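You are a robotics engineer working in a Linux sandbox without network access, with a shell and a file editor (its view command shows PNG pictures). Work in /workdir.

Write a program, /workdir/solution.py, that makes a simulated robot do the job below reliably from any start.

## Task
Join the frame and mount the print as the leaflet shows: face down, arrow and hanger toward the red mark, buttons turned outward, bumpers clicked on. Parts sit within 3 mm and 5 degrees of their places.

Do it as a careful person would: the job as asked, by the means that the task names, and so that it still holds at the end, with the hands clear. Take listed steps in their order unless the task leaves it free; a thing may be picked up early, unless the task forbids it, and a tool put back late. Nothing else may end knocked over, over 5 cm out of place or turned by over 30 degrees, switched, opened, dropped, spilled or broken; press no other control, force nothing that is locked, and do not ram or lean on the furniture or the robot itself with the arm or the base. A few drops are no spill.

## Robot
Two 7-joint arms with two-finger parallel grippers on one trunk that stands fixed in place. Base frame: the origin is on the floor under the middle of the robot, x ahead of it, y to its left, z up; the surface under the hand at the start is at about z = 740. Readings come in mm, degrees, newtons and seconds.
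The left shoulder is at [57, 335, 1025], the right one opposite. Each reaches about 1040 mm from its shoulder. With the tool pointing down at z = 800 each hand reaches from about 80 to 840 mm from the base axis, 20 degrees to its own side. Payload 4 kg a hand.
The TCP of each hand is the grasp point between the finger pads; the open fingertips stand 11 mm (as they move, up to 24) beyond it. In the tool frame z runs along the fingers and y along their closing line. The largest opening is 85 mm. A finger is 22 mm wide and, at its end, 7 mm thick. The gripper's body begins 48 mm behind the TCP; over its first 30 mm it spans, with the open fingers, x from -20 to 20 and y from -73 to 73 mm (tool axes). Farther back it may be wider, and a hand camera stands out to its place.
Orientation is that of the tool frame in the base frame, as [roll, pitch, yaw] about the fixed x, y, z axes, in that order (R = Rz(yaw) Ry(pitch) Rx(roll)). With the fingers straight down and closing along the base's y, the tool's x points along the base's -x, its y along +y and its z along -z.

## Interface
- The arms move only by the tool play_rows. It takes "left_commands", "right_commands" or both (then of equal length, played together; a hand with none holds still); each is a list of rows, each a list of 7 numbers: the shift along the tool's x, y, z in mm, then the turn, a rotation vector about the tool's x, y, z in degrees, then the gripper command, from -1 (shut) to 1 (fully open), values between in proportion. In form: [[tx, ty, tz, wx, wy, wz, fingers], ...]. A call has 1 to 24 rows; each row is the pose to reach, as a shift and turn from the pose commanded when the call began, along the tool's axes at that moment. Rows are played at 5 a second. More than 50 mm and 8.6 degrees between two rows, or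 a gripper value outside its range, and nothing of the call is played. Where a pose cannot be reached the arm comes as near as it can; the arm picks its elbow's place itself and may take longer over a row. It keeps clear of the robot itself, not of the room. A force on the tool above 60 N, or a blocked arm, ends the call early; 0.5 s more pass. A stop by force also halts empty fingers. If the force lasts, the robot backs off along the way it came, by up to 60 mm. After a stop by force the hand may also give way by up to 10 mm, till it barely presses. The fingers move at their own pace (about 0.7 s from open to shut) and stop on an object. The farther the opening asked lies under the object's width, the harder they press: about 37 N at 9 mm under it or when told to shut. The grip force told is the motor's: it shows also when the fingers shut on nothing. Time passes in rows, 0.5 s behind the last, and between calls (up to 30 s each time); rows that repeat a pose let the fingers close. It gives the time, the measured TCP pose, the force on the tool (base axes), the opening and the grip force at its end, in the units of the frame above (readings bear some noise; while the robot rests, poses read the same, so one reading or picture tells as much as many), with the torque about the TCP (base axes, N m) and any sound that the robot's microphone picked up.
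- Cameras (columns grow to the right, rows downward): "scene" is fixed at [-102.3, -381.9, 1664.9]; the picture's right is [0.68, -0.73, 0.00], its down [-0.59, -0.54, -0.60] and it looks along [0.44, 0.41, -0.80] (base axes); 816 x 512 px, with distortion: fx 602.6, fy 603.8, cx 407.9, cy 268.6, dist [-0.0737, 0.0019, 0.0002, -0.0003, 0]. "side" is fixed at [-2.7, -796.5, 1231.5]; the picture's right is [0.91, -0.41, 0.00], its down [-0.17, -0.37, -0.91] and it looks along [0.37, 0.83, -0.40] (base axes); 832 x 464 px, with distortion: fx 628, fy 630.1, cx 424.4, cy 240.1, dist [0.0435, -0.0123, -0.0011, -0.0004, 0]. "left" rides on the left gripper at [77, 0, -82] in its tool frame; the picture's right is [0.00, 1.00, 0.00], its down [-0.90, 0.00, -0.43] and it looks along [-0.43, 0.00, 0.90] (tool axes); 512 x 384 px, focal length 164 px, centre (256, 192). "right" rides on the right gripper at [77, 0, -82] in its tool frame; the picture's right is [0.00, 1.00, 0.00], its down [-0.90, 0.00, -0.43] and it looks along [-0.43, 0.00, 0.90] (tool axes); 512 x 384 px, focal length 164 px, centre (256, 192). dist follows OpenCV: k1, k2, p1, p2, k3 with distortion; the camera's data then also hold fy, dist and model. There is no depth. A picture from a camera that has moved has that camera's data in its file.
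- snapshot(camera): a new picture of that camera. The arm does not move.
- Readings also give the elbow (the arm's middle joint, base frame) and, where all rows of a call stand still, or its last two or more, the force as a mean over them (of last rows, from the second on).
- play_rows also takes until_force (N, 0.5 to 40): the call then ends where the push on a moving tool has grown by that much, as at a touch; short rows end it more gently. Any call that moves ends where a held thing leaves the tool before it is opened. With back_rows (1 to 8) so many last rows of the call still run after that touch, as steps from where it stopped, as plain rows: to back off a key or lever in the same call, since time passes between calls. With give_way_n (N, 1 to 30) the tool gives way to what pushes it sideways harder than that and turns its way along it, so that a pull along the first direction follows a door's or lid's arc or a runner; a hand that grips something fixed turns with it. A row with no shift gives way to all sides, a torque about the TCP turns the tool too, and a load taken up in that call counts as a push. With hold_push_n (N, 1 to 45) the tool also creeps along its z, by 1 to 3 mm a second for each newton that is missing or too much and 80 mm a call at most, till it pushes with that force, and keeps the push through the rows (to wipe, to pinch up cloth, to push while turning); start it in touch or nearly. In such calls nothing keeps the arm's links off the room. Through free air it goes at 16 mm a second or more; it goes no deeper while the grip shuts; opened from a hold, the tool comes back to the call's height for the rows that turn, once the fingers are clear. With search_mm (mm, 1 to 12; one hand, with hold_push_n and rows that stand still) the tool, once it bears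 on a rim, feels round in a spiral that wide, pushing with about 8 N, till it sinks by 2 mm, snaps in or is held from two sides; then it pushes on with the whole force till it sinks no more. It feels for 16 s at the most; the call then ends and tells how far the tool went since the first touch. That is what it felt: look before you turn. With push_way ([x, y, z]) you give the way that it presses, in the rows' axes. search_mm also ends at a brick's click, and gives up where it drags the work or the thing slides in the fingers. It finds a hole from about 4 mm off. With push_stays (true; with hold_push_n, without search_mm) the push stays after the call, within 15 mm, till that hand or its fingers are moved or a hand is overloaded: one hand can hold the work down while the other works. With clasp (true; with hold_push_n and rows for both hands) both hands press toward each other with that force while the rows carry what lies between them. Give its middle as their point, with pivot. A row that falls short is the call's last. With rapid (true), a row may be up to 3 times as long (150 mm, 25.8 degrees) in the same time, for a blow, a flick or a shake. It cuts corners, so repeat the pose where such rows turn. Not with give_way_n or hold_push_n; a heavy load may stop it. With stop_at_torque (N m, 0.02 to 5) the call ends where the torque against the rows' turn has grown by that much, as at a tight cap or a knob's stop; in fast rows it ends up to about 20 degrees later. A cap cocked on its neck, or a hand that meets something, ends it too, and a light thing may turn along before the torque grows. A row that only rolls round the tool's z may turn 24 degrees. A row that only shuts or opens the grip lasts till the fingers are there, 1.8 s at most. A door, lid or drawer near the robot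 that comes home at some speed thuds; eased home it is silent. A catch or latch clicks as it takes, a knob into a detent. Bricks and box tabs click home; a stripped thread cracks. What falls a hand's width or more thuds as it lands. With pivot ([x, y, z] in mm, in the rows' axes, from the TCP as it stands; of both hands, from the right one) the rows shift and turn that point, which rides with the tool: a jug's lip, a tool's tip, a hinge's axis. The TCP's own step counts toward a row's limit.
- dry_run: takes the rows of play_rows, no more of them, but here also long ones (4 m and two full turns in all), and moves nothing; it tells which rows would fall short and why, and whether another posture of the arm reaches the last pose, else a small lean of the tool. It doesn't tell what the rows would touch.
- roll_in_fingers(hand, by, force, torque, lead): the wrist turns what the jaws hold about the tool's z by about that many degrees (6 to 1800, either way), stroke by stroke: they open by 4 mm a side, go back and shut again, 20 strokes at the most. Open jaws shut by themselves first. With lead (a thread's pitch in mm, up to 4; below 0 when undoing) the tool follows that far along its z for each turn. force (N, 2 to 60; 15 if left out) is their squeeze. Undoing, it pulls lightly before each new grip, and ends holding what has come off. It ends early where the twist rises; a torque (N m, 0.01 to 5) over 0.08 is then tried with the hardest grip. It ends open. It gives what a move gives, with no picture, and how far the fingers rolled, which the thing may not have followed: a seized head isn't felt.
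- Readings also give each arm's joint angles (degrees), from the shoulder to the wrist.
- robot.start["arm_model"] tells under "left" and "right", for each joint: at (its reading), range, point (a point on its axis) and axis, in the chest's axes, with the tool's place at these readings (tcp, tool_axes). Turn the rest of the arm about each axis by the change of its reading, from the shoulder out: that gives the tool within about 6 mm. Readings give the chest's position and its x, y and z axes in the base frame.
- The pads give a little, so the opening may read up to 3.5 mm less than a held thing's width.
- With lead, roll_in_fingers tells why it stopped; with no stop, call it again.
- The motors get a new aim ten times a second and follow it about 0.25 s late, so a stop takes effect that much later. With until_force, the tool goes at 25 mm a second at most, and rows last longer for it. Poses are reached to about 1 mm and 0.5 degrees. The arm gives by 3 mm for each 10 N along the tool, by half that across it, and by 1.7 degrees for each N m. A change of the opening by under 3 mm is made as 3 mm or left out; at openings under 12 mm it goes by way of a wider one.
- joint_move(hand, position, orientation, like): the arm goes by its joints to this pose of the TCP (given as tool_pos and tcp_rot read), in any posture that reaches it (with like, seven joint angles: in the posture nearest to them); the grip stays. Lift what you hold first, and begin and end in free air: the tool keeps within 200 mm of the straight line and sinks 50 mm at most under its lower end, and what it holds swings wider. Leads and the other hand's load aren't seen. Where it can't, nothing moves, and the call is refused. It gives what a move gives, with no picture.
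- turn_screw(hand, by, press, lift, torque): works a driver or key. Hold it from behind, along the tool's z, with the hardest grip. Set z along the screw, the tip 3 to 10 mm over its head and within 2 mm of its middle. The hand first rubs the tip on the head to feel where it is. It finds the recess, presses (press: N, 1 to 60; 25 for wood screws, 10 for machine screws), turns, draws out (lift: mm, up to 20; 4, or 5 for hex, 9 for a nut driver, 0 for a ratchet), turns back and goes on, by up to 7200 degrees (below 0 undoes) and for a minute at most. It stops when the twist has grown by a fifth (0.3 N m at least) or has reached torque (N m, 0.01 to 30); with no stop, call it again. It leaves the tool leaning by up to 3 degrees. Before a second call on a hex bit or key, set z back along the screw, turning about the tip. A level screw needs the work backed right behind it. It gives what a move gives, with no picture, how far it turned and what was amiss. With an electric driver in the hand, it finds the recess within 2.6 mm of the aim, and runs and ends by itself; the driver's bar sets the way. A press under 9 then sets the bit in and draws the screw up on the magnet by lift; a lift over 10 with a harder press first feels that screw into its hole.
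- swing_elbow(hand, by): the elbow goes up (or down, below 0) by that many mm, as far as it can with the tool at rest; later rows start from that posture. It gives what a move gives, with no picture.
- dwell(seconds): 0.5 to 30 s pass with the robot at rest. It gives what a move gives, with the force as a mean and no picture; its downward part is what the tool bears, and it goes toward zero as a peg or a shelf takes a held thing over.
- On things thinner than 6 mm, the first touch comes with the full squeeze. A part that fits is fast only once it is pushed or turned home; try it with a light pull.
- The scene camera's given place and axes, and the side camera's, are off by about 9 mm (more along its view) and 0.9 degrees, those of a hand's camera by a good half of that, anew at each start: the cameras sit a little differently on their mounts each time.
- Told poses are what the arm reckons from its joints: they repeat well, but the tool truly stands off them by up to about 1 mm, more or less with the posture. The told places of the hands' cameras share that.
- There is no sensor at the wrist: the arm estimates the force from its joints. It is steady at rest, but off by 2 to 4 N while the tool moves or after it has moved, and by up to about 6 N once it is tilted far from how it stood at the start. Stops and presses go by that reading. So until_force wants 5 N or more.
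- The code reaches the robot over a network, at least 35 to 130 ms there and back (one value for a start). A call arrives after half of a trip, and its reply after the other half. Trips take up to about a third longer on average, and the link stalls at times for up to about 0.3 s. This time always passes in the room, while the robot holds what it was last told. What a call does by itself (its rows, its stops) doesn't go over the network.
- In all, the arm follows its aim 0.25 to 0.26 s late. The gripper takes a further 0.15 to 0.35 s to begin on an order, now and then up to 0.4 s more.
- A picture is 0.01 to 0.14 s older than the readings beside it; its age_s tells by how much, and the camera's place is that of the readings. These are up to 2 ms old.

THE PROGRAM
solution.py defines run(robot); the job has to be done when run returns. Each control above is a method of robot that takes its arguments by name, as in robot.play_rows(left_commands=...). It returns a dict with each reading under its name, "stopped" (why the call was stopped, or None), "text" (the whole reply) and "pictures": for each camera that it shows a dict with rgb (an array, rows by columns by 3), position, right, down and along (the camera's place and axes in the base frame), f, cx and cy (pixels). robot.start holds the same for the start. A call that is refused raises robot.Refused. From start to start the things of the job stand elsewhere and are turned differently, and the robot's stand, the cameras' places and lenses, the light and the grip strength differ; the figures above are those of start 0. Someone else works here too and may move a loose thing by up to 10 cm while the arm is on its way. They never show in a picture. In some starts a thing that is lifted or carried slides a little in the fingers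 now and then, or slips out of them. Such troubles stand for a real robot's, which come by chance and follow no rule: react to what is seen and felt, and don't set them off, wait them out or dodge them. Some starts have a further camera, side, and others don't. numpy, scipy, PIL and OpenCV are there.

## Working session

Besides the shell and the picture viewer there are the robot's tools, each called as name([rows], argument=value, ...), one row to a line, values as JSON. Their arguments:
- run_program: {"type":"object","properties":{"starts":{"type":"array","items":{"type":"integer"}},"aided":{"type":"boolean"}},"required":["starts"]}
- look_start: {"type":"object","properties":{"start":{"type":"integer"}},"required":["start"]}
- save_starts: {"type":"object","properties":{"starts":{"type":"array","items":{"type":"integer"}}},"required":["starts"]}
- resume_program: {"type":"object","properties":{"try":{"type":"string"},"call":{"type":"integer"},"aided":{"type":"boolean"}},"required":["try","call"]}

Start 0 reads:
time_s: 0.0
left_tool_pos: [475.5, 261.8, 1063.7]
left_tcp_rot: [-180.0, 0.0, -180.0]
left_wrist_force: [0.0, 0.0, 0.0]
left_torque: [0.0, 0.0, 0.0]
left_finger_gap: 85.2
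left_gripper_force: 0.2
left_joint angles: [-28.9, 24.9, -58.2, 83.7, 21.1, 83.1, 150.6]
left_elbow: [205.9, 421.0, 1409.0]
right_tool_pos: [423.2, -182.2, 1076.9]
right_tcp_rot: [179.9, 0.1, -180.0]
right_wrist_force: [0.0, 0.0, 0.0]
right_torque: [0.0, 0.0, 0.0]
right_finger_gap: 85.2
right_gripper_force: 0.0
right_joint angles: [-14.6, 16.8, -49.0, 87.1, 12.7, 81.8, 144.9]
right_elbow: [171.1, -366.9, 1428.9]
chest position: [0.1, -0.1, 1024.9]
chest axes: [[1.0, 0.0004, 0.0], [-0.0004, 1.0, 0.0], [0.0, 0.0, 1.0]]
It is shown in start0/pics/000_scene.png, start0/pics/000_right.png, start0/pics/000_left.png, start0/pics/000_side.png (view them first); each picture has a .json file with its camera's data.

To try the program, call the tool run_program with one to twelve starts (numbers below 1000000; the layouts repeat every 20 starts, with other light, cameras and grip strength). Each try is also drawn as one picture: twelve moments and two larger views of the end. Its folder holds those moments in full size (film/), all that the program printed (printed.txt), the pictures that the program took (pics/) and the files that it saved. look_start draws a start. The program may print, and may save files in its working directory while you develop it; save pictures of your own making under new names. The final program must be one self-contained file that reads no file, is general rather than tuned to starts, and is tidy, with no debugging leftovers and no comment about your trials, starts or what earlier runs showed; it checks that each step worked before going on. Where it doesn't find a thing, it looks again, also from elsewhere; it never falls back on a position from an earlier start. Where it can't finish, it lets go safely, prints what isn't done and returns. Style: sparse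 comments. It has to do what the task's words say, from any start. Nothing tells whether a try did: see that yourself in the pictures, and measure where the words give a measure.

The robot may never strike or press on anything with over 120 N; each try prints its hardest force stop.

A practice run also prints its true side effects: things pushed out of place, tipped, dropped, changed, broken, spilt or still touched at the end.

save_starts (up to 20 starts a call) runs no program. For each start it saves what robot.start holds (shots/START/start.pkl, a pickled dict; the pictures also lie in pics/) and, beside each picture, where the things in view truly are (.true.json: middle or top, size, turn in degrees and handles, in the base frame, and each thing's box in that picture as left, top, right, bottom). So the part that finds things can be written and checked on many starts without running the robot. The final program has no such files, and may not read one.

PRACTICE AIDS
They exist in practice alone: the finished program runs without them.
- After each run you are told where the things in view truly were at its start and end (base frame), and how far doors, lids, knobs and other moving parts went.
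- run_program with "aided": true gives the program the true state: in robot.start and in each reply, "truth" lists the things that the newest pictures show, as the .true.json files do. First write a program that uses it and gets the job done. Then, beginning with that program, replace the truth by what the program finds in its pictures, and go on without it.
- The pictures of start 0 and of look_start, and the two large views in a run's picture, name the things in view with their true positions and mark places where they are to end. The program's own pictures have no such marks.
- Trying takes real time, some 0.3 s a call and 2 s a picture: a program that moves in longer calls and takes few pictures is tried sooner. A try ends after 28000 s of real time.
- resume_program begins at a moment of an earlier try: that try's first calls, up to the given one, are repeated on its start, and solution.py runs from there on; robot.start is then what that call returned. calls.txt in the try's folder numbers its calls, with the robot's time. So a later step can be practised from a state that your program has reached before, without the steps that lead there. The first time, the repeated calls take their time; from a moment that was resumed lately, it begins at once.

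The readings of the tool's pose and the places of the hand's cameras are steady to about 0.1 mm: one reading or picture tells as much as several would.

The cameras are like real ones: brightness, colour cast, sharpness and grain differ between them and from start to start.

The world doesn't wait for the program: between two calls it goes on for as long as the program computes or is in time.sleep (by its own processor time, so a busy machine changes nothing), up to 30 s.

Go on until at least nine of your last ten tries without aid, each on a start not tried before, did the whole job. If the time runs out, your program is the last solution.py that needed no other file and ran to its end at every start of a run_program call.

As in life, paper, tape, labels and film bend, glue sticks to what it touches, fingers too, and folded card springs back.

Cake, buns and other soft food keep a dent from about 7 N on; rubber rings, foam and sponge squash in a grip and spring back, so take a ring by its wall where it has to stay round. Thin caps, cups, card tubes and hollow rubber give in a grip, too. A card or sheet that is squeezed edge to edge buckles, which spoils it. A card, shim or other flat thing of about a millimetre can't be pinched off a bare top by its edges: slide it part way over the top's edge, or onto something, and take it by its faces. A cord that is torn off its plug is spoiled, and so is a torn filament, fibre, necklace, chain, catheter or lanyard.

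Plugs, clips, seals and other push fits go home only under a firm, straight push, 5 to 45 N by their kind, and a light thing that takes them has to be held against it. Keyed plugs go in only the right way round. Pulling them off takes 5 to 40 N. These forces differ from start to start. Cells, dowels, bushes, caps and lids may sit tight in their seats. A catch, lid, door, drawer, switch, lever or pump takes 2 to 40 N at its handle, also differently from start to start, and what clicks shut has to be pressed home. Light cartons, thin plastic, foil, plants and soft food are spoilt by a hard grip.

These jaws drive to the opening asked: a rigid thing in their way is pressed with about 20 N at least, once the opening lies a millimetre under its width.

```bash
cd /workdir; ls -laR . | head -50; cat start0/pics/*.json; nproc; free -g; python3 -c "import cv2, scipy, numpy; print(cv2.__version__, scipy.__version__, numpy.__version__)"; pip list 2>/dev/null
```

```text
.:
total 16
drwxr-xr-x  4 agent agent 4096 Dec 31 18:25 .
drwxr-xr-x 22 root  root  4096 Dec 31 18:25 ..
drwxr-xr-x  2 agent agent 4096 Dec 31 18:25 pics
drwxr-xr-x  3 agent agent 4096 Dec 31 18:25 start0

./pics:
total 8
drwxr-xr-x 2 agent agent 4096 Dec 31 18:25 .
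drwxr-xr-x 4 agent agent 4096 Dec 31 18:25 ..

./start0:
total 12
drwxr-xr-x 3 agent agent 4096 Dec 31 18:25 .
drwxr-xr-x 4 agent agent 4096 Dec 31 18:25 ..
drwxr-xr-x 2 agent agent 4096 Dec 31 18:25 pics

./start0/pics:
total 1888
drwxr-xr-x 2 agent agent   4096 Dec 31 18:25 .
drwxr-xr-x 3 agent agent   4096 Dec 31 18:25 ..
-rw-r--r-- 1 agent agent    194 Jan  1  1970 000_left.json
-rw-r--r-- 1 agent agent 329951 Jan  1  1970 000_left.png
-rw-r--r-- 1 agent agent    194 Jan  1  1970 000_right.json
-rw-r--r-- 1 agent agent 323363 Jan  1  1970 000_right.png
-rw-r--r-- 1 agent agent    277 Jan  1  1970 000_scene.json
-rw-r--r-- 1 agent agent 659140 Jan  1  1970 000_scene.png
-rw-r--r-- 1 agent agent    276 Jan  1  1970 000_side.json
-rw-r--r-- 1 agent agent 593213 Jan  1  1970 000_side.png
{"position": [398.3, 261.8, 1145.0], "right": [-0.0006, 1.0, -0.0004], "down": [0.9025, 0.0006, 0.4306], "along": [0.4306, -0.0001, -0.9025], "f": 163.6, "cx": 256.0, "cy": 192.0, "age_s": 0.11}{"position": [345.5, -182.3, 1158.3], "right": [-0.0001, 1.0, 0.001], "down": [0.9017, -0.0004, 0.4322], "along": [0.4322, 0.0009, -0.9017], "f": 163.6, "cx": 256.0, "cy": 192.0, "age_s": 0.133}{"position": [-102.3, -381.9, 1664.9], "right": [0.6798, -0.7334, 0.0], "down": [-0.5864, -0.5435, -0.6006], "along": [0.4405, 0.4083, -0.7996], "f": 602.6, "cx": 407.9, "cy": 268.6, "fy": 603.8, "dist": [-0.0737, 0.0019, 0.0002, -0.0003, 0], "model": "radial", "age_s": 0.113}{"position": [-2.7, -796.5, 1231.5], "right": [0.9125, -0.4091, 0.0], "down": [-0.1654, -0.3688, -0.9147], "along": [0.3742, 0.8346, -0.4042], "f": 628.0, "cx": 424.4, "cy": 240.1, "fy": 630.1, "dist": [0.0435, -0.0123, -0.0011, -0.0004, 0], "model": "radial", "age_s": 0.118}2
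               total        used        free      shared  buff/cache   available
Mem:               3           0           3           0           0           3
Swap:              0           0           0
4.12.0 1.16.1 2.3.5
```

View /workdir/start0/pics/000_scene.png

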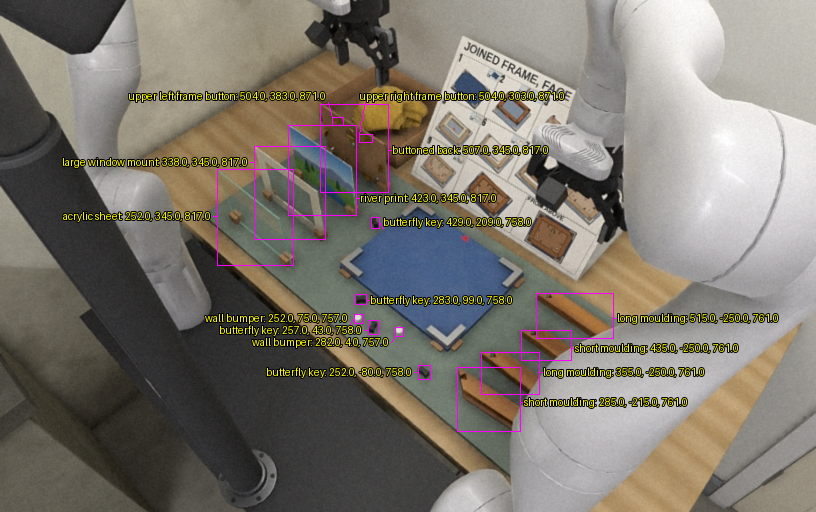

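View /workdir/start0/pics/000_right.png

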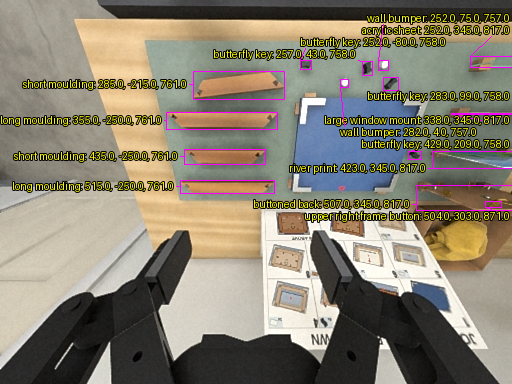

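View /workdir/start0/pics/000_left.png

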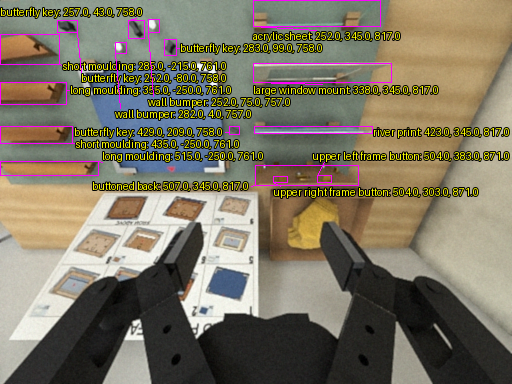

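View /workdir/start0/pics/000_side.png

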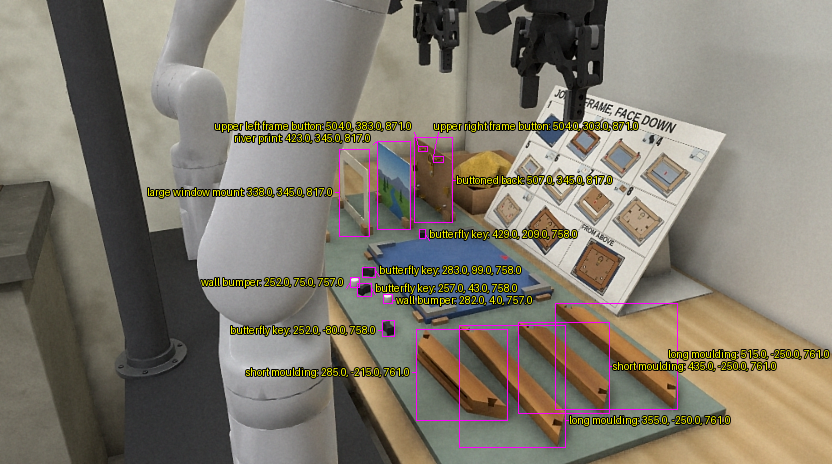

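save_starts(starts=[0,1,2,3,4,5,6,7,8,9,10,11,12,13,14,15,16,17,18,19])

```text
shots/0: start.pkl, pics/000_scene.true.json, pics/000_right.true.json, pics/000_left.true.json, pics/000_side.true.json
shots/1: start.pkl, pics/000_scene.true.json, pics/000_right.true.json, pics/000_left.true.json, pics/000_side.true.json
shots/2: start.pkl, pics/000_scene.true.json, pics/000_right.true.json, pics/000_left.true.json, pics/000_side.true.json
shots/3: start.pkl, pics/000_scene.true.json, pics/000_right.true.json, pics/000_left.true.json, pics/000_side.true.json
shots/4: start.pkl, pics/000_scene.true.json, pics/000_right.true.json, pics/000_left.true.json, pics/000_side.true.json
shots/5: start.pkl, pics/000_scene.true.json, pics/000_right.true.json, pics/000_left.true.json, pics/000_side.true.json
shots/6: start.pkl, pics/000_scene.true.json, pics/000_right.true.json, pics/000_left.true.json, pics/000_side.true.json
shots/7: start.pkl, pics/000_scene.true.json, pics/000_right.true.json, pics/000_left.true.json, pics/000_side.true.json
shots/8: start.pkl, pics/000_scene.true.json, pics/000_right.true.json, pics/000_left.true.json, pics/000_side.true.json
shots/9: start.pkl, pics/000_scene.true.json, pics/000_right.true.json, pics/000_left.true.json, pics/000_side.true.json
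shots/10: start.pkl, pics/000_scene.true.json, pics/000_right.true.json, pics/000_left.true.json, pics/000_side.true.json
shots/11: start.pkl, pics/000_scene.true.json, pics/000_right.true.json, pics/000_left.true.json, pics/000_side.true.json
shots/12: start.pkl, pics/000_scene.true.json, pics/000_right.true.json, pics/000_left.true.json, pics/000_side.true.json
shots/13: start.pkl, pics/000_scene.true.json, pics/000_right.true.json, pics/000_left.true.json, pics/000_side.true.json
shots/14: start.pkl, pics/000_scene.true.json, pics/000_right.true.json, pics/000_left.true.json, pics/000_side.true.json
shots/15: start.pkl, pics/000_scene.true.json, pics/000_right.true.json, pics/000_left.true.json, pics/000_side.true.json
shots/16: start.pkl, pics/000_scene.true.json, pics/000_right.true.json, pics/000_left.true.json, pics/000_side.true.json
shots/17: start.pkl, pics/000_scene.true.json, pics/000_right.true.json, pics/000_left.true.json, pics/000_side.true.json
shots/18: start.pkl, pics/000_scene.true.json, pics/000_right.true.json, pics/000_left.true.json, pics/000_side.true.json
shots/19: start.pkl, pics/000_scene.true.json, pics/000_right.true.json, pics/000_left.true.json, pics/000_side.true.json
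```

```bash
cd /workdir; ls -R shots/0; for f in shots/0/pics/*.true.json; do echo $f; cat $f; echo; done | cut -c1-5000 | head -c 9000; python3 -c "
import pickle
d=pickle.load(open('shots/0/start.pkl','rb'))
for k,v in d.items():
    if k=='pictures':
        for c,p in v.items(): print(c,{a:(b if a!='rgb' else b.shape) for a,b in p.items()})
    else: print(k,':',repr(v)[:2500])
"
```

```text
shots/0:
pics
start.pkl

shots/0/pics:
000_left.json
000_left.png
000_left.true.json
000_right.json
000_right.png
000_right.true.json
000_scene.json
000_scene.png
000_scene.true.json
000_side.json
000_side.png
000_side.true.json
shots/0/pics/000_left.true.json
{"time_s": 0.0, "things": [{"name": "long moulding", "centre": [515.0, -250.0, 761.0], "size": [238.0, 34.0, 19.0], "yaw": -90.0, "tilt": 0, "foot_top_z": [752.0, 771.0], "box": [0, 161, 98, 175]}, {"name": "long moulding", "centre": [355.0, -250.0, 761.0], "size": [238.0, 34.0, 19.0], "yaw": -90.0, "tilt": 0, "foot_top_z": [752.0, 771.0], "box": [0, 82, 66, 104]}, {"name": "short moulding", "centre": [435.0, -250.0, 761.0], "size": [188.0, 34.0, 19.0], "yaw": -90.0, "tilt": 0, "foot_top_z": [752.0, 771.0], "box": [0, 126, 72, 143]}, {"name": "short moulding", "centre": [285.0, -215.0, 761.0], "size": [188.0, 34.0, 19.0], "yaw": 96.0, "tilt": 0, "foot_top_z": [752.0, 771.0], "box": [0, 34, 59, 64]}, {"name": "butterfly key", "centre": [283.0, 99.0, 758.0], "size": [18.0, 11.0, 13.0], "yaw": -40.0, "tilt": 0, "foot_top_z": [752.0, 765.0], "box": [164, 39, 176, 55]}, {"name": "butterfly key", "centre": [429.0, 209.0, 758.0], "size": [18.0, 11.0, 13.0], "yaw": -117.0, "tilt": 0, "foot_top_z": [752.0, 765.0], "box": [229, 126, 239, 134]}, {"name": "butterfly key", "centre": [257.0, 43.0, 758.0], "size": [18.0, 11.0, 13.0], "yaw":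 26.0, "tilt": 0, "foot_top_z": [752.0, 765.0], "box": [128, 20, 144, 38]}, {"name": "butterfly key", "centre": [252.0, -80.0, 758.0], "size": [18.0, 11.0, 13.0], "yaw": -90.0, "tilt": 0, "foot_top_z": [752.0, 765.0], "box": [57, 20, 77, 32]}, {"name": "acrylic sheet", "centre": [252.0, 345.0, 817.0], "size": [180.0, 130.0, 2.0], "yaw": -90.0, "tilt": 90, "foot_top_z": [752.0, 882.0], "box": [253, 0, 380, 26]}, {"name": "large window mount", "centre": [338.0, 345.0, 817.0], "size": [180.0, 130.0, 2.0], "yaw": -90.0, "tilt": 89, "foot_top_z": [752.0, 882.0], "box": [253, 63, 391, 82]}, {"name": "river print", "centre": [423.0, 345.0, 817.0], "size": [180.0, 130.0, 1.0], "yaw": 90.0, "tilt": 91, "foot_top_z": [752.0, 882.0], "box": [254, 126, 372, 133]}, {"name": "buttoned back", "centre": [507.0, 345.0, 817.0], "size": [180.0, 130.0, 10.0], "yaw": -90.0, "tilt": 91, "foot_top_z": [752.0, 882.0], "box": [255, 165, 358, 185]}, {"name": "wall bumper", "centre": [252.0, 75.0, 757.0], "size": [14.0, 14.0, 11.0], "yaw": -90.0, "tilt": 0, "foot_top_z": [752.0, 763.0], "box": [148, 19, 159, 32]}, {"name": "wall bumper", "centre": [282.0, 4.0, 757.0], "size": [14.0, 14.0, 11.0], "yaw": -77.0, "tilt": 0, "foot_top_z": [752.0, 763.0], "box": [115, 42, 126, 53]}, {"name": "upper right frame button", "centre": [504.0, 303.0, 871.0], "moves": "turns", "axis": [-1.0, 0.0, -0.02], "pivot": [508.0, 305.0, 871.0], "now": -0.0, "shut_open": [90.0, 0.0], "box": [273, 176, 287, 182]}, {"name": "upper left frame button", "centre": [504.0, 383.0, 871.0], "moves": "turns", "axis": [-1.0, 0.0, -0.02], "pivot": [508.0, 385.0, 871.0], "now": -0.0, "shut_open": [90.0, 0.0], "box": [317, 175, 331, 182]}]}
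shots/0/pics/000_right.true.json
{"time_s": 0.0, "things": [{"name": "long moulding", "centre": [515.0, -250.0, 761.0], "size": [238.0, 34.0, 19.0], "yaw": -90.0, "tilt": 0, "foot_top_z": [752.0, 771.0], "box": [180, 180, 274, 193]}, {"name": "long moulding", "centre": [355.0, -250.0, 761.0], "size": [238.0, 34.0, 19.0], "yaw": -90.0, "tilt": 0, "foot_top_z": [752.0, 771.0], "box": [166, 112, 277, 129]}, {"name": "short moulding", "centre": [435.0, -250.0, 761.0], "size": [188.0, 34.0, 19.0], "yaw": -90.0, "tilt": 0, "foot_top_z": [752.0, 771.0], "box": [184, 149, 265, 164]}, {"name": "short moulding", "centre": [285.0, -215.0, 761.0], "size": [188.0, 34.0, 19.0], "yaw": 96.0, "tilt": 0, "foot_top_z": [752.0, 771.0], "box": [193, 71, 284, 99]}, {"name": "butterfly key", "centre": [283.0, 99.0, 758.0], "size": [18.0, 11.0, 13.0], "yaw": -40.0, "tilt": 0, "foot_top_z": [752.0, 765.0], "box": [383, 77, 398, 90]}, {"name": "butterfly key", "centre": [429.0, 209.0, 758.0], "size": [18.0, 11.0, 13.0], "yaw": -117.0, "tilt": 0, "foot_top_z": [752.0, 765.0], "box": [408, 151, 421, 159]}, {"name": "butterfly key", "centre": [257.0, 43.0, 758.0], "size": [18.0, 11.0, 13.0], "yaw": 26.0, "tilt": 0, "foot_top_z": [752.0, 765.0], "box": [362, 61, 372, 75]}, {"name": "butterfly key", "centre": [252.0, -80.0, 758.0], "size": [18.0, 11.0, 13.0], "yaw": -90.0, "tilt": 0, "foot_top_z": [752.0, 765.0], "box": [300, 60, 311, 69]}, {"name": "acrylic sheet", "centre": [252.0, 345.0, 817.0], "size": [180.0, 130.0, 2.0], "yaw": -90.0, "tilt": 90, "foot_top_z": [752.0, 882.0], "box": [470, 56, 512, 67]}, {"name": "large window mount", "centre": [338.0, 345.0, 817.0], "size": [180.0, 130.0, 2.0], "yaw": -90.0, "tilt": 89, "foot_top_z": [752.0, 882.0], "box": [451, 113, 512, 114]}, {"name": "river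 print", "centre": [423.0, 345.0, 817.0], "size": [180.0, 130.0, 1.0], "yaw": 90.0, "tilt": 91, "foot_top_z": [752.0, 882.0], "box": [432, 151, 512, 168]}, {"name": "buttoned back", "centre": [507.0, 345.0, 817.0], "size": [180.0, 130.0, 10.0], "yaw": -90.0, "tilt": 91, "foot_top_z": [752.0, 882.0], "box": [416, 185, 512, 210]}, {"name": "wall bumper", "centre": [252.0, 75.0, 757.0], "size": [14.0, 14.0, 11.0], "yaw": -90.0, "tilt": 0, "foot_top_z": [752.0, 763.0], "box": [378, 60, 388, 70]}, {"name": "wall bumper", "centre": [282.0, 4.0, 757.0], "size": [14.0, 14.0, 11.0], "yaw": -77.0, "tilt": 0, "foot_top_z": [752.0, 763.0], "box": [340, 79, 348, 87]}, {"name": "upper right frame button", "centre": [504.0, 303.0, 871.0], "moves": "turns", "axis": [-1.0, 0.0, -0.02], "pivot": [508.0, 305.0, 871.0], "now": -0.0, "shut_open": [90.0, 0.0], "box": [485, 201, 501, 207]}, {"name": "upper left frame button", "centre": [504.0, 383.0, 871.0], "moves": "turns", "axis": [-1.0, 0.0, -0.02], "pivot": [508.0, 385.0, 871.0], "now": -0.0, "shut_open": [90.0, 0.0]}]}
shots/0/pics/000_scene.true.json
{"time_s": 0.0, "things": [{"name": "long moulding", "centre": [515.0, -250.0, 761.0], "size": [238.0, 34.0, 19.0], "yaw": -90.0, "tilt": 0, "foot_top_z": [752.0, 771.0], "box": [536, 293, 613, 338]}, {"name": "long moulding", "centre": [355.0, -250.0, 761.0], "size": [238.0, 34.0, 19.0], "yaw": -90.0, "tilt": 0, "foot_top_z": [752.0, 771.0], "box": [481, 352, 539, 394]}, {"name": "short moulding", "centre": [435.0, -250.0, 761.0], "size": [188.0, 34.0, 19.0], "yaw": -90.0, "tilt": 0, "foot_top_z": [752.0, 771.0], "box": [521, 330, 571, 360]}, {"name": "short moulding", "centre": [285.0, -215.0, 761.0], "size": [188.0, 34.0, 19.0], "yaw": 96.0, "tilt": 0, "foot_top_z": [752.0, 771.0], "box":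 [457, 367, 520, 431]}, {"name": "butterfly key", "centre": [283.0, 99.0, 758.0], "size": [18.0, 11.0, 13.0], "yaw": -40.0, "tilt": 0, "foot_top_z": [752.0, 765.0], "box": [355, 294, 366, 304]}, {"name": "butterfly key", "centre": [429.0, 209.0, 758.0], "size": [18.0, 11.0, 13.0], "yaw": -117.0, "tilt": 0, "foot_top_z": [752.0, 765.0], "box": [371, 217, 379, 228]}, {"name": "butterfly key", "centre": [257.0, 43.0, 758.0], "size": [18.0, 11.0, 13.0], "yaw": 26.0, "tilt": 0, "foot_top_z": [752.0, 765.0], "box": [368, 320, 378, 334]}, {"name": "butterfly key", "centre": [252.0, -80.0, 758.0], "size": [18.0, 11.0, 13.0], "yaw": -90.0, "tilt": 0, "foot_top_z": [752.0, 765.0], "box": [418, 365, 430, 379]}, {"name": "acrylic sheet", "centre": [252.0, 345.0, 817.0], "size": [180.0, 130.0, 2.0], "yaw": -90.0, "tilt": 90, "foot_top_z": [752.0, 882.0], "box": [217, 169, 293, 265]}, {"name": "large window mount", "centre": [338.0, 345.0, 817.0], "size": [180.0, 130.0, 2.0], "yaw": -90.0, "tilt": 89, "foot_top_z": [752.0, 882.0], "box": [254, 146, 325, 239]}, {"name": "river print", "centre": [423.0, 345.0, 817.0], "size": [180.0, 130.0, 1.0], "yaw": 90.0, "tilt": 91, "foot_top_z": [752.0, 882.0], "box": [288, 125, 356, 215]}, {"name": "buttoned back", "centre": [507.0, 345.0, 817.0], "size": [180.0, 130.0, 10.0], "yaw": -90.0, "tilt": 91, "foot_top_z": [752.0, 882.0], "box": [320, 104, 388, 192]}, {"name": "wall bumper", "centre": [252.0, 75.0, 757.0], "size": [14.0, 14.0, 11.0], "yaw": -90.0, "tilt": 0, "foot_top_z": [752.0, 763.0], "box": [354, 314, 363, 323]}, {"name": "wall bumper", "centre": [282.0, 4.0, 757.0], "size": [14.0, 14.0, 11.0], "yaw": -77.0, "tilt": 0, "foot_top_z": [752.0, 763.0], "box": [395, 327, 403, 336]}, {"name": "upper right frame button", "centre": [504.0,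 303.0, 871.0], "moves": "turns", "axis": [-1.0, 0.0, -0.02], "pivot": [508.0, 305.0, 871.0], "now": -0.0, "shut_open": [90.0, 0.0], "box": [359, 134, 372, 142]}, {"name": "upper left frame button", "centre": [504.0, 383.0, 871.0], "moves": "turns", "axis": [-1.0, 0.0, -0.02], "pivot": [508.0, 385.0, 871.0], "now": -0.0, "shut_open": [90.0, 0.0], "box": [332, 117, 343, 125]}]}
shots/0/pics/000_side.true.json
{"time_s": 0.0, "things": [{"name": "long moulding", "centre": [515.0, -250.0, 761.0], "size": [238.0, 34.0, 19.0], "yaw": -90.0, "tilt": 0, "foot_top_z": [752.0, 771.0], "box": [555, 303, 677, 409]}, {"name": "long moulding", "centre": [355.0, -250.0, 761.0], "size": [238.0, 34.0, 19.0], "yaw": -90.0, "stopped : None
text : 'time_s: 0.0\nleft_tool_pos: [475.5, 261.8, 1063.7]\nleft_tcp_rot: [-180.0, 0.0, -180.0]\nleft_wrist_force: [0.0, 0.0, 0.0]\nleft_torque: [0.0, 0.0, 0.0]\nleft_finger_gap: 85.2\nleft_gripper_force: 0.2\nleft_joint angles: [-28.9, 24.9, -58.2, 83.7, 21.1, 83.1, 150.6]\nleft_elbow: [205.9, 421.0, 1409.0]\nright_tool_pos: [423.2, -182.2, 1076.9]\nright_tcp_rot: [179.9, 0.1, -180.0]\nright_wrist_force: [0.0, 0.0, 0.0]\nright_torque: [0.0, 0.0, 0.0]\nright_finger_gap: 85.2\nright_gripper_force: 0.0\nright_joint angles: [-14.6, 16.8, -49.0, 87.1, 12.7, 81.8, 144.9]\nright_elbow: [171.1, -366.9, 1428.9]\nchest position: [0.1, -0.1, 1024.9]\nchest axes: [[1.0, 0.0004, 0.0], [-0.0004, 1.0, 0.0], [0.0, 0.0, 1.0]]'
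time_s : 0.0
left_tool_pos : [475.5, 261.8, 1063.7]
left_tcp_rot : [-180.0, 0.0, -180.0]
left_wrist_force : [0.0, 0.0, 0.0]
left_torque : [0.0, 0.0, 0.0]
left_finger_gap : 85.2
left_gripper_force : 0.2
left_joint angles : [-28.9, 24.9, -58.2, 83.7, 21.1, 83.1, 150.6]
left_elbow : [205.9, 421.0, 1409.0]
right_tool_pos : [423.2, -182.2, 1076.9]
right_tcp_rot : [179.9, 0.1, -180.0]
right_wrist_force : [0.0, 0.0, 0.0]
right_torque : [0.0, 0.0, 0.0]
right_finger_gap : 85.2
right_gripper_force : 0.0
right_joint angles : [-14.6, 16.8, -49.0, 87.1, 12.7, 81.8, 144.9]
right_elbow : [171.1, -366.9, 1428.9]
chest position : [0.1, -0.1, 1024.9]
chest axes : [[1.0, 0.0004, 0.0], [-0.0004, 1.0, 0.0], [0.0, 0.0, 1.0]]
scene {'position': array([-102.3, -381.9, 1664.9]), 'right': array([ 0.6798, -0.7334,  0.    ]), 'down': array([-0.5864, -0.5435, -0.6006]), 'along': array([ 0.4405,  0.4083, -0.7996]), 'f': 602.6, 'cx': 407.9, 'cy': 268.6, 'fy': 603.8, 'dist': array([-0.0737,  0.0019,  0.0002, -0.0003,  0.    ]), 'model': 'radial', 'age_s': 0.113, 'rgb': (512, 816, 3)}
right {'position': array([ 345.5, -182.3, 1158.3]), 'right': array([-1.e-04,  1.e+00,  1.e-03]), 'down': array([ 9.017e-01, -4.000e-04,  4.322e-01]), 'along': array([ 4.322e-01,  9.000e-04, -9.017e-01]), 'f': 163.6, 'cx': 256.0, 'cy': 192.0, 'age_s': 0.133, 'rgb': (384, 512, 3)}
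left {'position': array([ 398.3,  261.8, 1145. ]), 'right': array([-6.e-04,  1.e+00, -4.e-04]), 'down': array([9.025e-01, 6.000e-04, 4.306e-01]), 'along': array([ 4.306e-01, -1.000e-04, -9.025e-01]), 'f': 163.6, 'cx': 256.0, 'cy': 192.0, 'age_s': 0.11, 'rgb': (384, 512, 3)}
side {'position': array([  -2.7, -796.5, 1231.5]), 'right': array([ 0.9125, -0.4091,  0.    ]), 'down': array([-0.1654, -0.3688, -0.9147]), 'along': array([ 0.3742,  0.8346, -0.4042]), 'f': 628.0, 'cx': 424.4, 'cy': 240.1, 'fy': 630.1, 'dist': array([ 0.0435, -0.0123, -0.0011, -0.0004,  0.    ]), 'model': 'radial', 'age_s': 0.118, 'rgb': (464, 832, 3)}
arm_model : {'left': {'at': [-28.89, 24.88, -58.21, 83.66, 21.14, 83.1, 150.6], 'range': [[-175.0, 175.0], [-126.0, 126.0], [-175.0, 175.0], [2.0, 145.0], [-175.0, 175.0], [-117.0, 117.0], [-175.0, 175.0]], 'point': [[60.0, 330.0, -128.4], [57.4, 334.7, 0.0], [131.8, 383.0, 190.9], [206.6, 420.5, 384.0], [384.2, 313.5, 361.2], [475.7, 261.7, 348.5], [475.6, 261.6, 181.0]], 'axis': [[0.0, 0.0, -1.0], [-0.4831, 0.8755, 0.0], [0.3684, 0.2033, 0.9072], [0.4207, 0.8338, -0.3576], [0.8647, -0.4878, -0.1201], [0.4914, 0.871, 0.0004], [0.0001, 0.0003, -1.0]], 'slides': [False, False, False, False, False, False, False], 'tcp': [475.6, 261.6, 39.0], 'tool_axes': [[-1.0, 0.0006, -0.0001], [0.0006, 1.0, 0.0003], [0.0001, 0.0003, -1.0]]}, 'right': {'at': [-14.58, 16.78, -49.02, 87.06, 12.71, 81.84, 144.92], 'range': [[-175.0, 175.0], [-126.0, 126.0], [-175.0, 175.0], [2.0, 145.0], [-175.0, 175.0], [-117.0, 117.0], [-175.0, 175.0]], 'point': [[60.0, -330.0, -128.4], [58.6, -335.2, 0.0], [115.8, -356.7, 201.4], [171.2, -366.7, 404.2], [336.8, -243.1, 376.5], [422.6, -182.8, 361.6], [422.8, -182.4, 194.2]], 'axis': [[0.0, 0.0, 1.0], [0.2517, 0.9678, 0.0], [-0.2793, 0.0727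, -0.9574], [-0.5345, 0.8166, 0.2179], [-0.8109, -0.5681, 0.14], [-0.5738, 0.819, 0.0001], [-0.0016, -0.0013, 1.0]], 'slides': [False, False, False, False, False, False, False], 'tcp': [423.0, -182.3, 52.1], 'tool_axes': [[-1.0, 0.0012, -0.0016], [0.0012, 1.0, 0.0013], [0.0016, 0.0013, -1.0]]}}
```

```bash
cd /workdir; mkdir -p dev view; cat > dev/summ.py <<'E'
import json,glob,pickle
for s in range(20):
    T={}
    for f in glob.glob(f'shots/{s}/pics/*.true.json'):
        for t in json.load(open(f))['things']:
            T[(t['name'],tuple(t['centre']))]=t
    d=pickle.load(open(f'shots/{s}/start.pkl','rb'))
    print('==',s,list(d['pictures']),d['left_tool_pos'],d['right_tool_pos'],d['chest position'])
    for k,t in sorted(T.items()):
        if 'size' in t: print('  ',t['name'][:22],[int(v) for v in t['centre']],[int(v) for v in t['size']],int(t['yaw']),t['tilt'])
        else: print('  ',t['name'],[int(v) for v in t['pivot']],t['axis'],t['now'],t['shut_open'])
E
python3 dev/summ.py > dev/summ.txt; head -75 dev/summ.txt; grep == dev/summ.txt; cut -d'[' -f1 dev/summ.txt | grep -v == | sort | uniq -c
python3 -c "
from PIL import Image
W=Image.new('RGB',(816*2,512*2))
for i,s in enumerate([1,2,3,4]):
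    W.paste(Image.open(f'shots/{s}/pics/000_scene.png'),((i%2)*816,(i//2)*512))
W.save('view/a.png')
im=Image.open('shots/0/pics/000_side.png').crop((470,70,740,330)).resize((1350,1300),Image.LANCZOS).save('view/b.png')
"
```

```text
== 0 ['scene', 'right', 'left', 'side'] [475.5, 261.8, 1063.7] [423.2, -182.2, 1076.9] [0.1, -0.1, 1024.9]
   acrylic sheet [252, 345, 817] [180, 130, 2] -90 90
   butterfly key [252, -80, 758] [18, 11, 13] -90 0
   butterfly key [257, 43, 758] [18, 11, 13] 26 0
   butterfly key [283, 99, 758] [18, 11, 13] -40 0
   butterfly key [429, 209, 758] [18, 11, 13] -117 0
   buttoned back [507, 345, 817] [180, 130, 10] -90 91
   large window mount [338, 345, 817] [180, 130, 2] -90 89
   long moulding [355, -250, 761] [238, 34, 19] -90 0
   long moulding [515, -250, 761] [238, 34, 19] -90 0
   river print [423, 345, 817] [180, 130, 1] 90 91
   short moulding [285, -215, 761] [188, 34, 19] 96 0
   short moulding [435, -250, 761] [188, 34, 19] -90 0
   upper left frame button [508, 385, 871] [-1.0, 0.0, -0.02] -0.0 [90.0, 0.0]
   upper right frame button [508, 305, 871] [-1.0, 0.0, -0.02] -0.0 [90.0, 0.0]
   wall bumper [252, 75, 757] [14, 14, 11] -90 0
   wall bumper [282, 4, 757] [14, 14, 11] -77 0
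== 1 ['scene', 'right', 'left', 'side'] [527.1, 134.1, 1025.1] [419.1, -188.7, 1077.9] [-0.1, -0.1, 1024.6]
   acrylic sheet [302, 345, 817] [180, 130, 2] -90 90
   butterfly key [302, -46, 758] [18, 11, 13] 15 0
   butterfly key [314, 74, 758] [18, 11, 13] 99 0
   butterfly key [337, 119, 758] [18, 11, 13] 178 0
   butterfly key [354, -105, 758] [18, 11, 13] 15 0
   buttoned back [557, 345, 817] [180, 130, 10] -90 91
   large window mount [388, 345, 817] [180, 130, 2] -90 89
   long moulding [394, -272, 761] [238, 34, 19] 92 0
   long moulding [597, -293, 761] [238, 34, 19] -65 0
   right frame button [559, 266, 817] [-1.0, 0.0, -0.02] 0.0 [90.0, 0.0]
   river print [473, 345, 817] [180, 130, 1] 90 91
   short moulding [314, -296, 761] [188, 34, 19] -107 0
   short moulding [485, -250, 761] [188, 34, 19] -90 0
   upper right frame button [558, 305, 871] [-1.0, 0.0, -0.02] -0.0 [90.0, 0.0]
   wall bumper [333, 18, 757] [14, 14, 11] 72 0
   wall bumper [431, -107, 757] [14, 14, 11] 49 0
== 2 ['scene', 'right', 'left', 'side'] [468.6, 275.4, 1039.4] [497.3, -218.9, 988.8] [-0.1, 0.1, 1024.8]
   acrylic sheet [252, 345, 817] [180, 130, 2] -90 90
   butterfly key [252, 180, 758] [18, 11, 13] -90 0
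   butterfly key [280, 16, 758] [18, 11, 13] -66 0
   butterfly key [284, 108, 758] [18, 11, 13] 30 0
   butterfly key [286, -33, 758] [18, 11, 13] -19 0
   buttoned back [507, 345, 817] [180, 130, 10] -90 91
   large window mount [338, 345, 817] [180, 130, 2] -90 89
   long moulding [355, -250, 761] [238, 34, 19] -90 0
   long moulding [511, -306, 761] [238, 34, 19] 105 0
   river print [423, 345, 817] [180, 130, 1] 90 91
   short moulding [266, -183, 761] [188, 34, 19] -92 0
   short moulding [435, -250, 761] [188, 34, 19] -90 0
   upper left frame button [508, 385, 871] [-1.0, 0.0, -0.02] -0.0 [90.0, 0.0]
   upper right frame button [508, 305, 871] [-1.0, 0.0, -0.02] -0.0 [90.0, 0.0]
   wall bumper [252, 25, 757] [14, 14, 11] -90 0
   wall bumper [252, 75, 757] [14, 14, 11] -90 0
== 3 ['scene', 'right', 'left', 'side'] [440.4, 319.2, 1066.9] [438.1, -139.9, 1097.0] [0.2, 0.1, 1024.9]
   acrylic sheet [252, 445, 817] [180, 130, 2] -90 90
   butterfly key [275, 230, 758] [18, 11, 13] -87 0
   butterfly key [280, 308, 758] [18, 11, 13] -43 0
   butterfly key [283, 55, 758] [18, 11, 13] -152 0
   butterfly key [289, 93, 758] [18, 11, 13] -70 0
   buttoned back [507, 445, 817] [180, 130, 10] -90 91
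   large window mount [338, 445, 817] [180, 130, 2] -90 89
   long moulding [355, -150, 761] [238, 34, 19] -90 0
   long moulding [527, -221, 761] [238, 34, 19] 90 0
   river print [423, 445, 817] [180, 130, 1] 90 91
   short moulding [275, -150, 761] [188, 34, 19] -90 0
   short moulding [435, -150, 761] [188, 34, 19] -90 0
   upper left frame button [508, 485, 871] [-1.0, 0.0, -0.02] -0.0 [90.0, 0.0]
   upper right frame button [508, 405, 871] [-1.0, 0.0, -0.02] -0.0 [90.0, 0.0]
   wall bumper [275, 140, 757] [14, 14, 11] -17 0
   wall bumper [281, -5, 757] [14, 14, 11] 167 0
== 4 ['scene', 'right', 'left', 'side'] [473.8, 485.3, 1098.5] [373.4, -46.1, 1068.4] [-0.0, -0.1, 1024.5]
   acrylic sheet [252, 445, 817] [180, 130, 2] -90 90
   butterfly key [267, 301, 758] [18, 11, 13] 160 0
   butterfly key [283, 163, 758] [18, 11, 13] -140 0
   butterfly key [284, 90, 758] [18, 11, 13] 97 0
   butterfly key [286, 214, 758] [18, 11, 13] 17 0
   buttoned back [507, 445, 817] [180, 130, 10] -90 91
== 0 ['scene', 'right', 'left', 'side'] [475.5, 261.8, 1063.7] [423.2, -182.2, 1076.9] [0.1, -0.1, 1024.9]
== 1 ['scene', 'right', 'left', 'side'] [527.1, 134.1, 1025.1] [419.1, -188.7, 1077.9] [-0.1, -0.1, 1024.6]
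== 2 ['scene', 'right', 'left', 'side'] [468.6, 275.4, 1039.4] [497.3, -218.9, 988.8] [-0.1, 0.1, 1024.8]
== 3 ['scene', 'right', 'left', 'side'] [440.4, 319.2, 1066.9] [438.1, -139.9, 1097.0] [0.2, 0.1, 1024.9]
== 4 ['scene', 'right', 'left', 'side'] [473.8, 485.3, 1098.5] [373.4, -46.1, 1068.4] [-0.0, -0.1, 1024.5]
== 5 ['scene', 'right', 'left', 'side'] [451.4, 88.1, 1041.3] [439.1, -320.3, 1045.1] [-0.0, -0.0, 1024.8]
== 6 ['scene', 'right', 'left', 'side'] [375.1, 24.5, 1000.7] [478.5, -404.3, 1008.2] [-0.1, -0.0, 1024.7]
== 7 ['scene', 'right', 'left', 'side'] [450.8, 92.1, 1032.1] [524.2, -334.9, 993.4] [0.2, 0.0, 1024.8]
== 8 ['scene', 'right', 'left', 'side'] [452.8, 300.2, 1060.3] [532.7, -111.0, 990.9] [0.0, 0.0, 1024.6]
== 9 ['scene', 'right', 'left', 'side'] [445.2, 113.6, 1068.7] [478.0, -258.8, 1017.6] [-0.0, 0.1, 1024.9]
== 10 ['scene', 'right', 'left', 'side'] [471.7, 270.4, 1078.5] [455.8, -59.8, 1006.9] [-0.1, -0.2, 1024.9]
== 11 ['scene', 'right', 'left', 'side'] [483.1, 247.3, 1076.3] [439.7, -133.4, 1062.2] [-0.1, 0.1, 1024.9]
== 12 ['scene', 'right', 'left', 'side'] [477.5, 258.8, 1044.2] [452.9, -79.5, 1071.1] [-0.1, -0.1, 1024.9]
== 13 ['scene', 'right', 'left', 'side'] [450.1, 305.2, 1097.3] [452.9, -80.6, 1096.5] [0.2, -0.1, 1024.8]
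== 14 ['scene', 'right', 'left', 'side'] [531.7, 113.6, 1019.9] [458.7, -292.0, 1077.4] [-0.0, -0.1, 1024.8]
== 15 ['scene', 'right', 'left', 'side'] [494.2, 225.7, 1060.4] [517.4, -165.1, 1025.7] [-0.0, -0.1, 1024.7]
== 16 ['scene', 'right', 'left', 'side'] [438.2, 140.1, 1086.1] [486.5, -242.5, 1045.8] [-0.1, -0.0, 1024.9]
== 17 ['scene', 'right', 'left', 'side'] [441.4, 129.2, 1048.5] [504.2, -202.3, 1016.7] [0.2, -0.0, 1024.9]
== 18 ['scene', 'right', 'left', 'side'] [509.5, 189.8, 1016.4] [526.7, -340.0, 993.6] [0.1, -0.0, 1024.8]
== 19 ['scene', 'right', 'left', 'side'] [481.0, 252.8, 1073.4] [498.2, -217.3, 1049.0] [0.1, 0.0, 1024.7]
     20    acrylic sheet 
     80    butterfly key 
     20    buttoned back 
      1    joining board 
      1    joining jig 
     20    large window mount 
     40    long moulding 
     12    right frame button 
     20    river print 
     40    short moulding 
      7    upper left frame button 
     19    upper right frame button 
     40    wall bumper 
```

View /workdir/view/a.png

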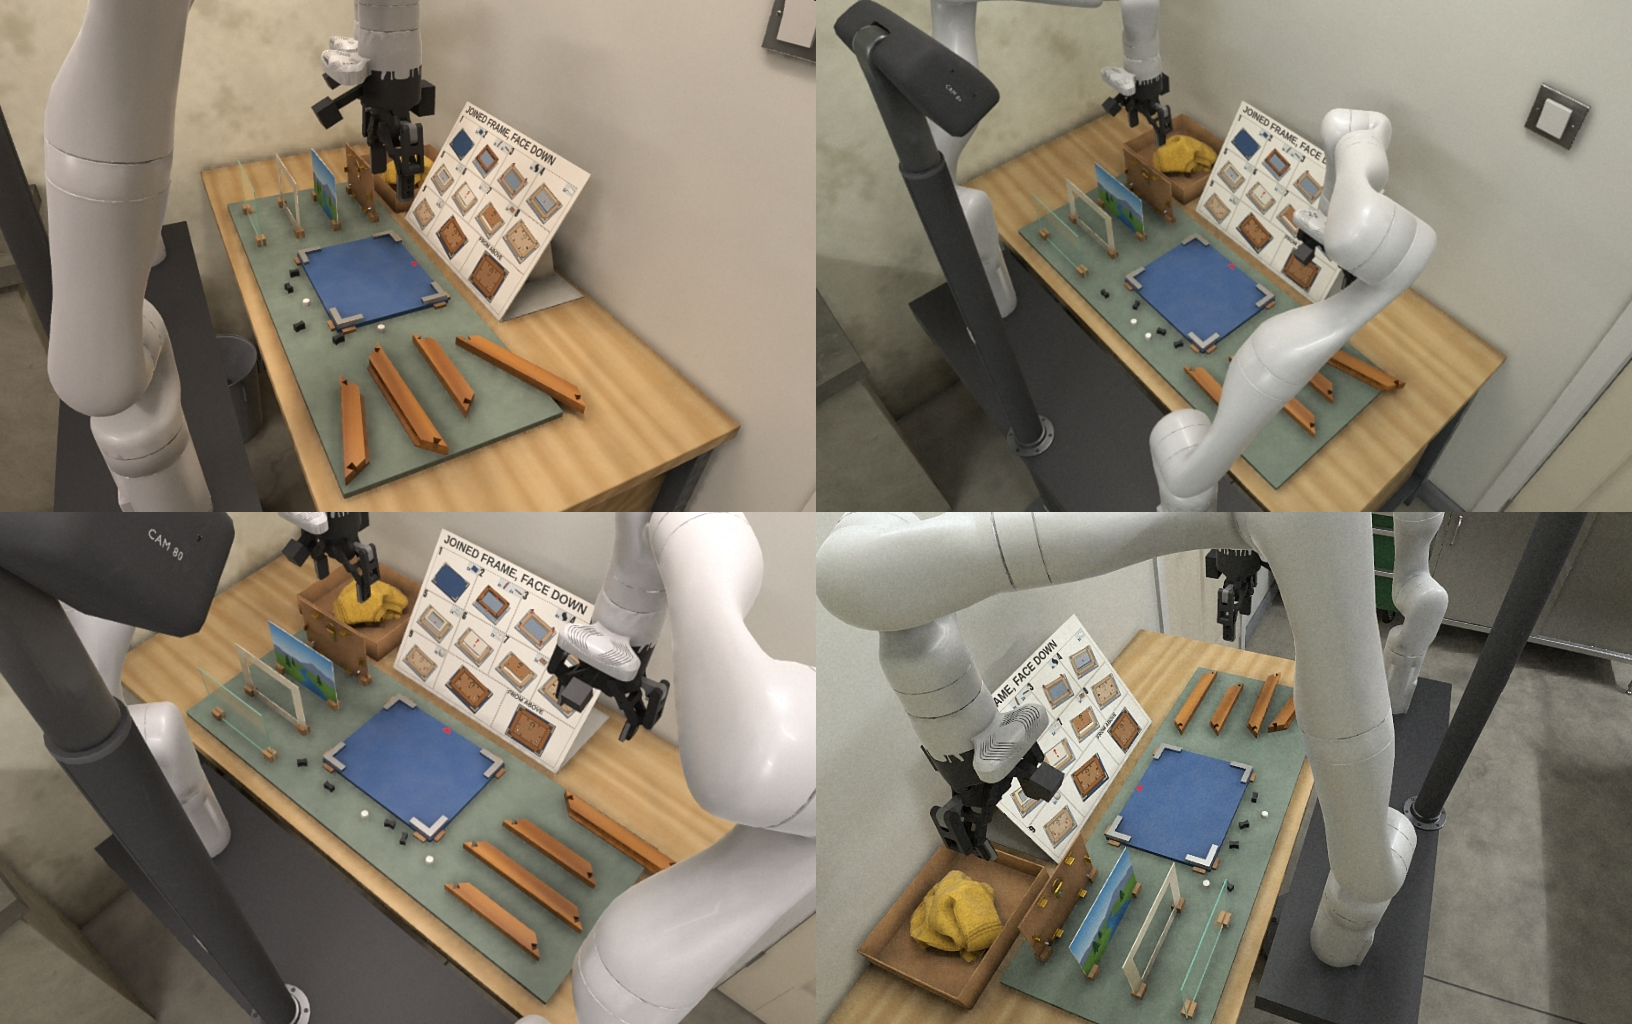

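```bash
cd /workdir; python3 - <<'E'
import json,glob,pickle
for s in range(20):
    T={}
    for f in glob.glob(f'shots/{s}/pics/*.true.json'):
        for t in json.load(open(f))['things']:
            T[(t['name'],tuple(t['centre']))]=t
    o=f'{s}: '
    for k,t in sorted(T.items()):
        n=t['name']
        if 'button' in n and 'back' not in n: continue
        ab={'acrylic sheet':'A','butterfly key':'k','buttoned back':'B','large window mount':'M','long moulding':'L','short moulding':'S','river print':'P','wall bumper':'w'}.get(n,n)
        if ab in 'MP' and len(ab)==1: 
            o+=f"{ab}{int(t['yaw'])} "; continue
        o+=f"{ab}({int(t['centre'][0])},{int(t['centre'][1])},{int(t['yaw']) if 'yaw' in t else ''}) "
        if len(ab)>1: print(t)
    print(o)
E
python3 -c "
from PIL import Image
im=Image.open('shots/3/pics/000_scene.png').crop((385,10,645,270)).resize((1040,1040),Image.LANCZOS).save('view/b.png')
"
```

```text
0: A(252,345,-90) k(252,-80,-90) k(257,43,26) k(283,99,-40) k(429,209,-117) B(507,345,-90) M-90 L(355,-250,-90) L(515,-250,-90) P90 S(285,-215,96) S(435,-250,-90) w(252,75,-90) w(282,4,-77) 
1: A(302,345,-90) k(302,-46,15) k(314,74,99) k(337,119,178) k(354,-105,15) B(557,345,-90) M-90 L(394,-272,92) L(597,-293,-65) P90 S(314,-296,-107) S(485,-250,-90) w(333,18,72) w(431,-107,49) 
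2: A(252,345,-90) k(252,180,-90) k(280,16,-66) k(284,108,30) k(286,-33,-19) B(507,345,-90) M-90 L(355,-250,-90) L(511,-306,105) P90 S(266,-183,-92) S(435,-250,-90) w(252,25,-90) w(252,75,-90) 
3: A(252,445,-90) k(275,230,-87) k(280,308,-43) k(283,55,-152) k(289,93,-70) B(507,445,-90) M-90 L(355,-150,-90) L(527,-221,90) P90 S(275,-150,-90) S(435,-150,-90) w(275,140,-17) w(281,-5,167) 
4: A(252,445,-90) k(267,301,160) k(283,163,-140) k(284,90,97) k(286,214,17) B(507,445,-90) M-90 L(354,-198,-88) L(515,-150,-90) P90 S(281,-196,80) S(435,-150,-90) w(252,125,-90) w(306,310,31) 
5: A(302,295,-90) k(312,-94,51) k(341,-156,177) k(424,157,65) k(560,160,83) B(557,295,-90) M-90 L(432,-268,93) L(596,-341,-120) P90 S(304,-382,-76) S(485,-300,-90) w(302,-25,-90) w(335,4,79) 
{'name': 'joining board', 'centre': [437.0, -50.0, 755.0], 'size': [880.0, 345.0, 30.0], 'yaw': -90.0, 'tilt': 0, 'foot_top_z': [740.0, 770.0], 'box': [0, 90, 470, 245]}
{'name': 'joining jig', 'centre': [467.0, -50.0, 761.0], 'size': [266.0, 216.0, 18.0], 'yaw': -90.0, 'tilt': 0, 'foot_top_z': [752.0, 770.0], 'box': [148, 148, 289, 239]}
6: A(302,245,-90) k(310,96,-23) k(324,26,-63) k(333,-62,3) k(589,-207,-127) B(557,245,-90) joining board(437,-50,-90) joining jig(467,-50,-90) M-90 L(405,-350,-90) L(565,-350,-90) P90 S(281,-281,102) S(487,-448,89) w(302,-8,0) w(339,-117,174) 
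7: A(302,295,-90) k(301,0,-33) k(302,-130,-90) k(328,-100,79) k(338,26,-93) B(557,295,-90) M-90 L(405,-300,-90) L(577,-335,78) P90 S(295,-332,-122) S(485,-300,-90) w(318,90,-122) w(333,-40,20) 
8: A(302,445,-90) k(309,210,-162) k(323,254,88) k(335,56,-3) k(375,308,-27) B(557,445,-90) M-90 L(405,-150,-90) L(565,-150,-90) P90 S(314,-216,105) S(486,-156,77) w(328,88,-87) w(343,-9,177) 
9: A(252,345,-90) k(265,146,31) k(282,-28,-7) k(285,47,-70) k(286,111,103) B(507,345,-90) M-90 L(355,-250,-90) L(527,-314,-85) P90 S(275,-250,-90) S(402,-298,-90) w(252,25,-90) w(263,-102,172) 
10: A(302,445,-90) k(306,308,91) k(318,50,35) k(318,215,-155) k(420,-5,4) B(557,445,-90) M-90 L(405,-150,-90) L(594,-180,86) P90 S(331,-211,106) S(485,-150,-90) w(332,102,-13) w(431,304,112) 
11: A(252,345,-90) k(256,-108,174) k(277,71,27) k(279,206,-174) k(426,-105,38) B(508,345,-90) M-90 L(355,-250,-90) L(515,-250,-90) P90 S(249,-316,-56) S(435,-250,-90) w(284,151,9) w(287,7,-49) 
12: A(302,395,-90) k(302,20,-90) k(306,-55,-102) k(306,259,139) k(330,131,63) B(557,395,-90) M-90 L(414,-183,-84) L(565,-200,-90) P90 S(299,-192,115) S(485,-200,-90) w(327,100,-179) w(397,255,-63) 
13: A(302,345,-90) k(302,-80,-90) k(332,-73,155) k(332,139,-167) k(431,209,-141) B(558,345,-90) M-90 L(396,-224,89) L(568,-217,-93) P90 S(288,-239,121) S(507,-240,-90) w(334,1,88) w(509,204,12) 
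14: A(302,295,-90) k(302,-130,-90) k(302,80,-90) k(331,-97,14) k(336,125,-20) B(557,295,-90) M-90 L(405,-300,-90) L(565,-300,-90) P90 S(325,-300,-90) S(485,-300,-90) w(311,38,92) w(319,-8,92) 
15: A(252,395,-90) k(268,16,50) k(279,186,-25) k(331,259,0) k(550,13,10) B(508,395,-90) M-90 L(355,-200,-90) L(569,-258,77) P90 S(269,-289,65) S(408,-148,91) w(260,155,27) w(264,91,163) 
16: A(302,345,-90) k(302,-80,-90) k(310,163,-91) k(310,200,90) k(328,-25,65) B(557,345,-90) M-90 L(408,-286,93) L(565,-250,-90) P90 S(287,-254,119) S(485,-319,104) w(302,25,-90) w(312,73,-109) 
17: A(302,345,-90) k(302,130,-90) k(302,180,-90) k(327,-109,85) k(330,168,102) B(557,345,-90) M-90 L(405,-250,-90) L(583,-296,97) P90 S(287,-275,126) S(485,-250,-90) w(337,-66,57) w(406,-105,-77) 
18: A(302,295,-90) k(302,130,-90) k(316,-93,71) k(333,62,41) k(353,-160,82) B(557,295,-90) M-90 L(405,-300,-90) L(565,-300,-90) P90 S(325,-300,-90) S(477,-263,79) w(302,-25,-90) w(535,154,175) 
19: A(302,345,-90) k(307,179,-93) k(328,-39,-81) k(332,171,86) k(333,97,108) B(557,345,-90) M-90 L(384,-308,-85) L(565,-250,-90) P90 S(325,-250,-90) S(497,-275,79) w(302,75,-90) w(575,207,-29) 
```

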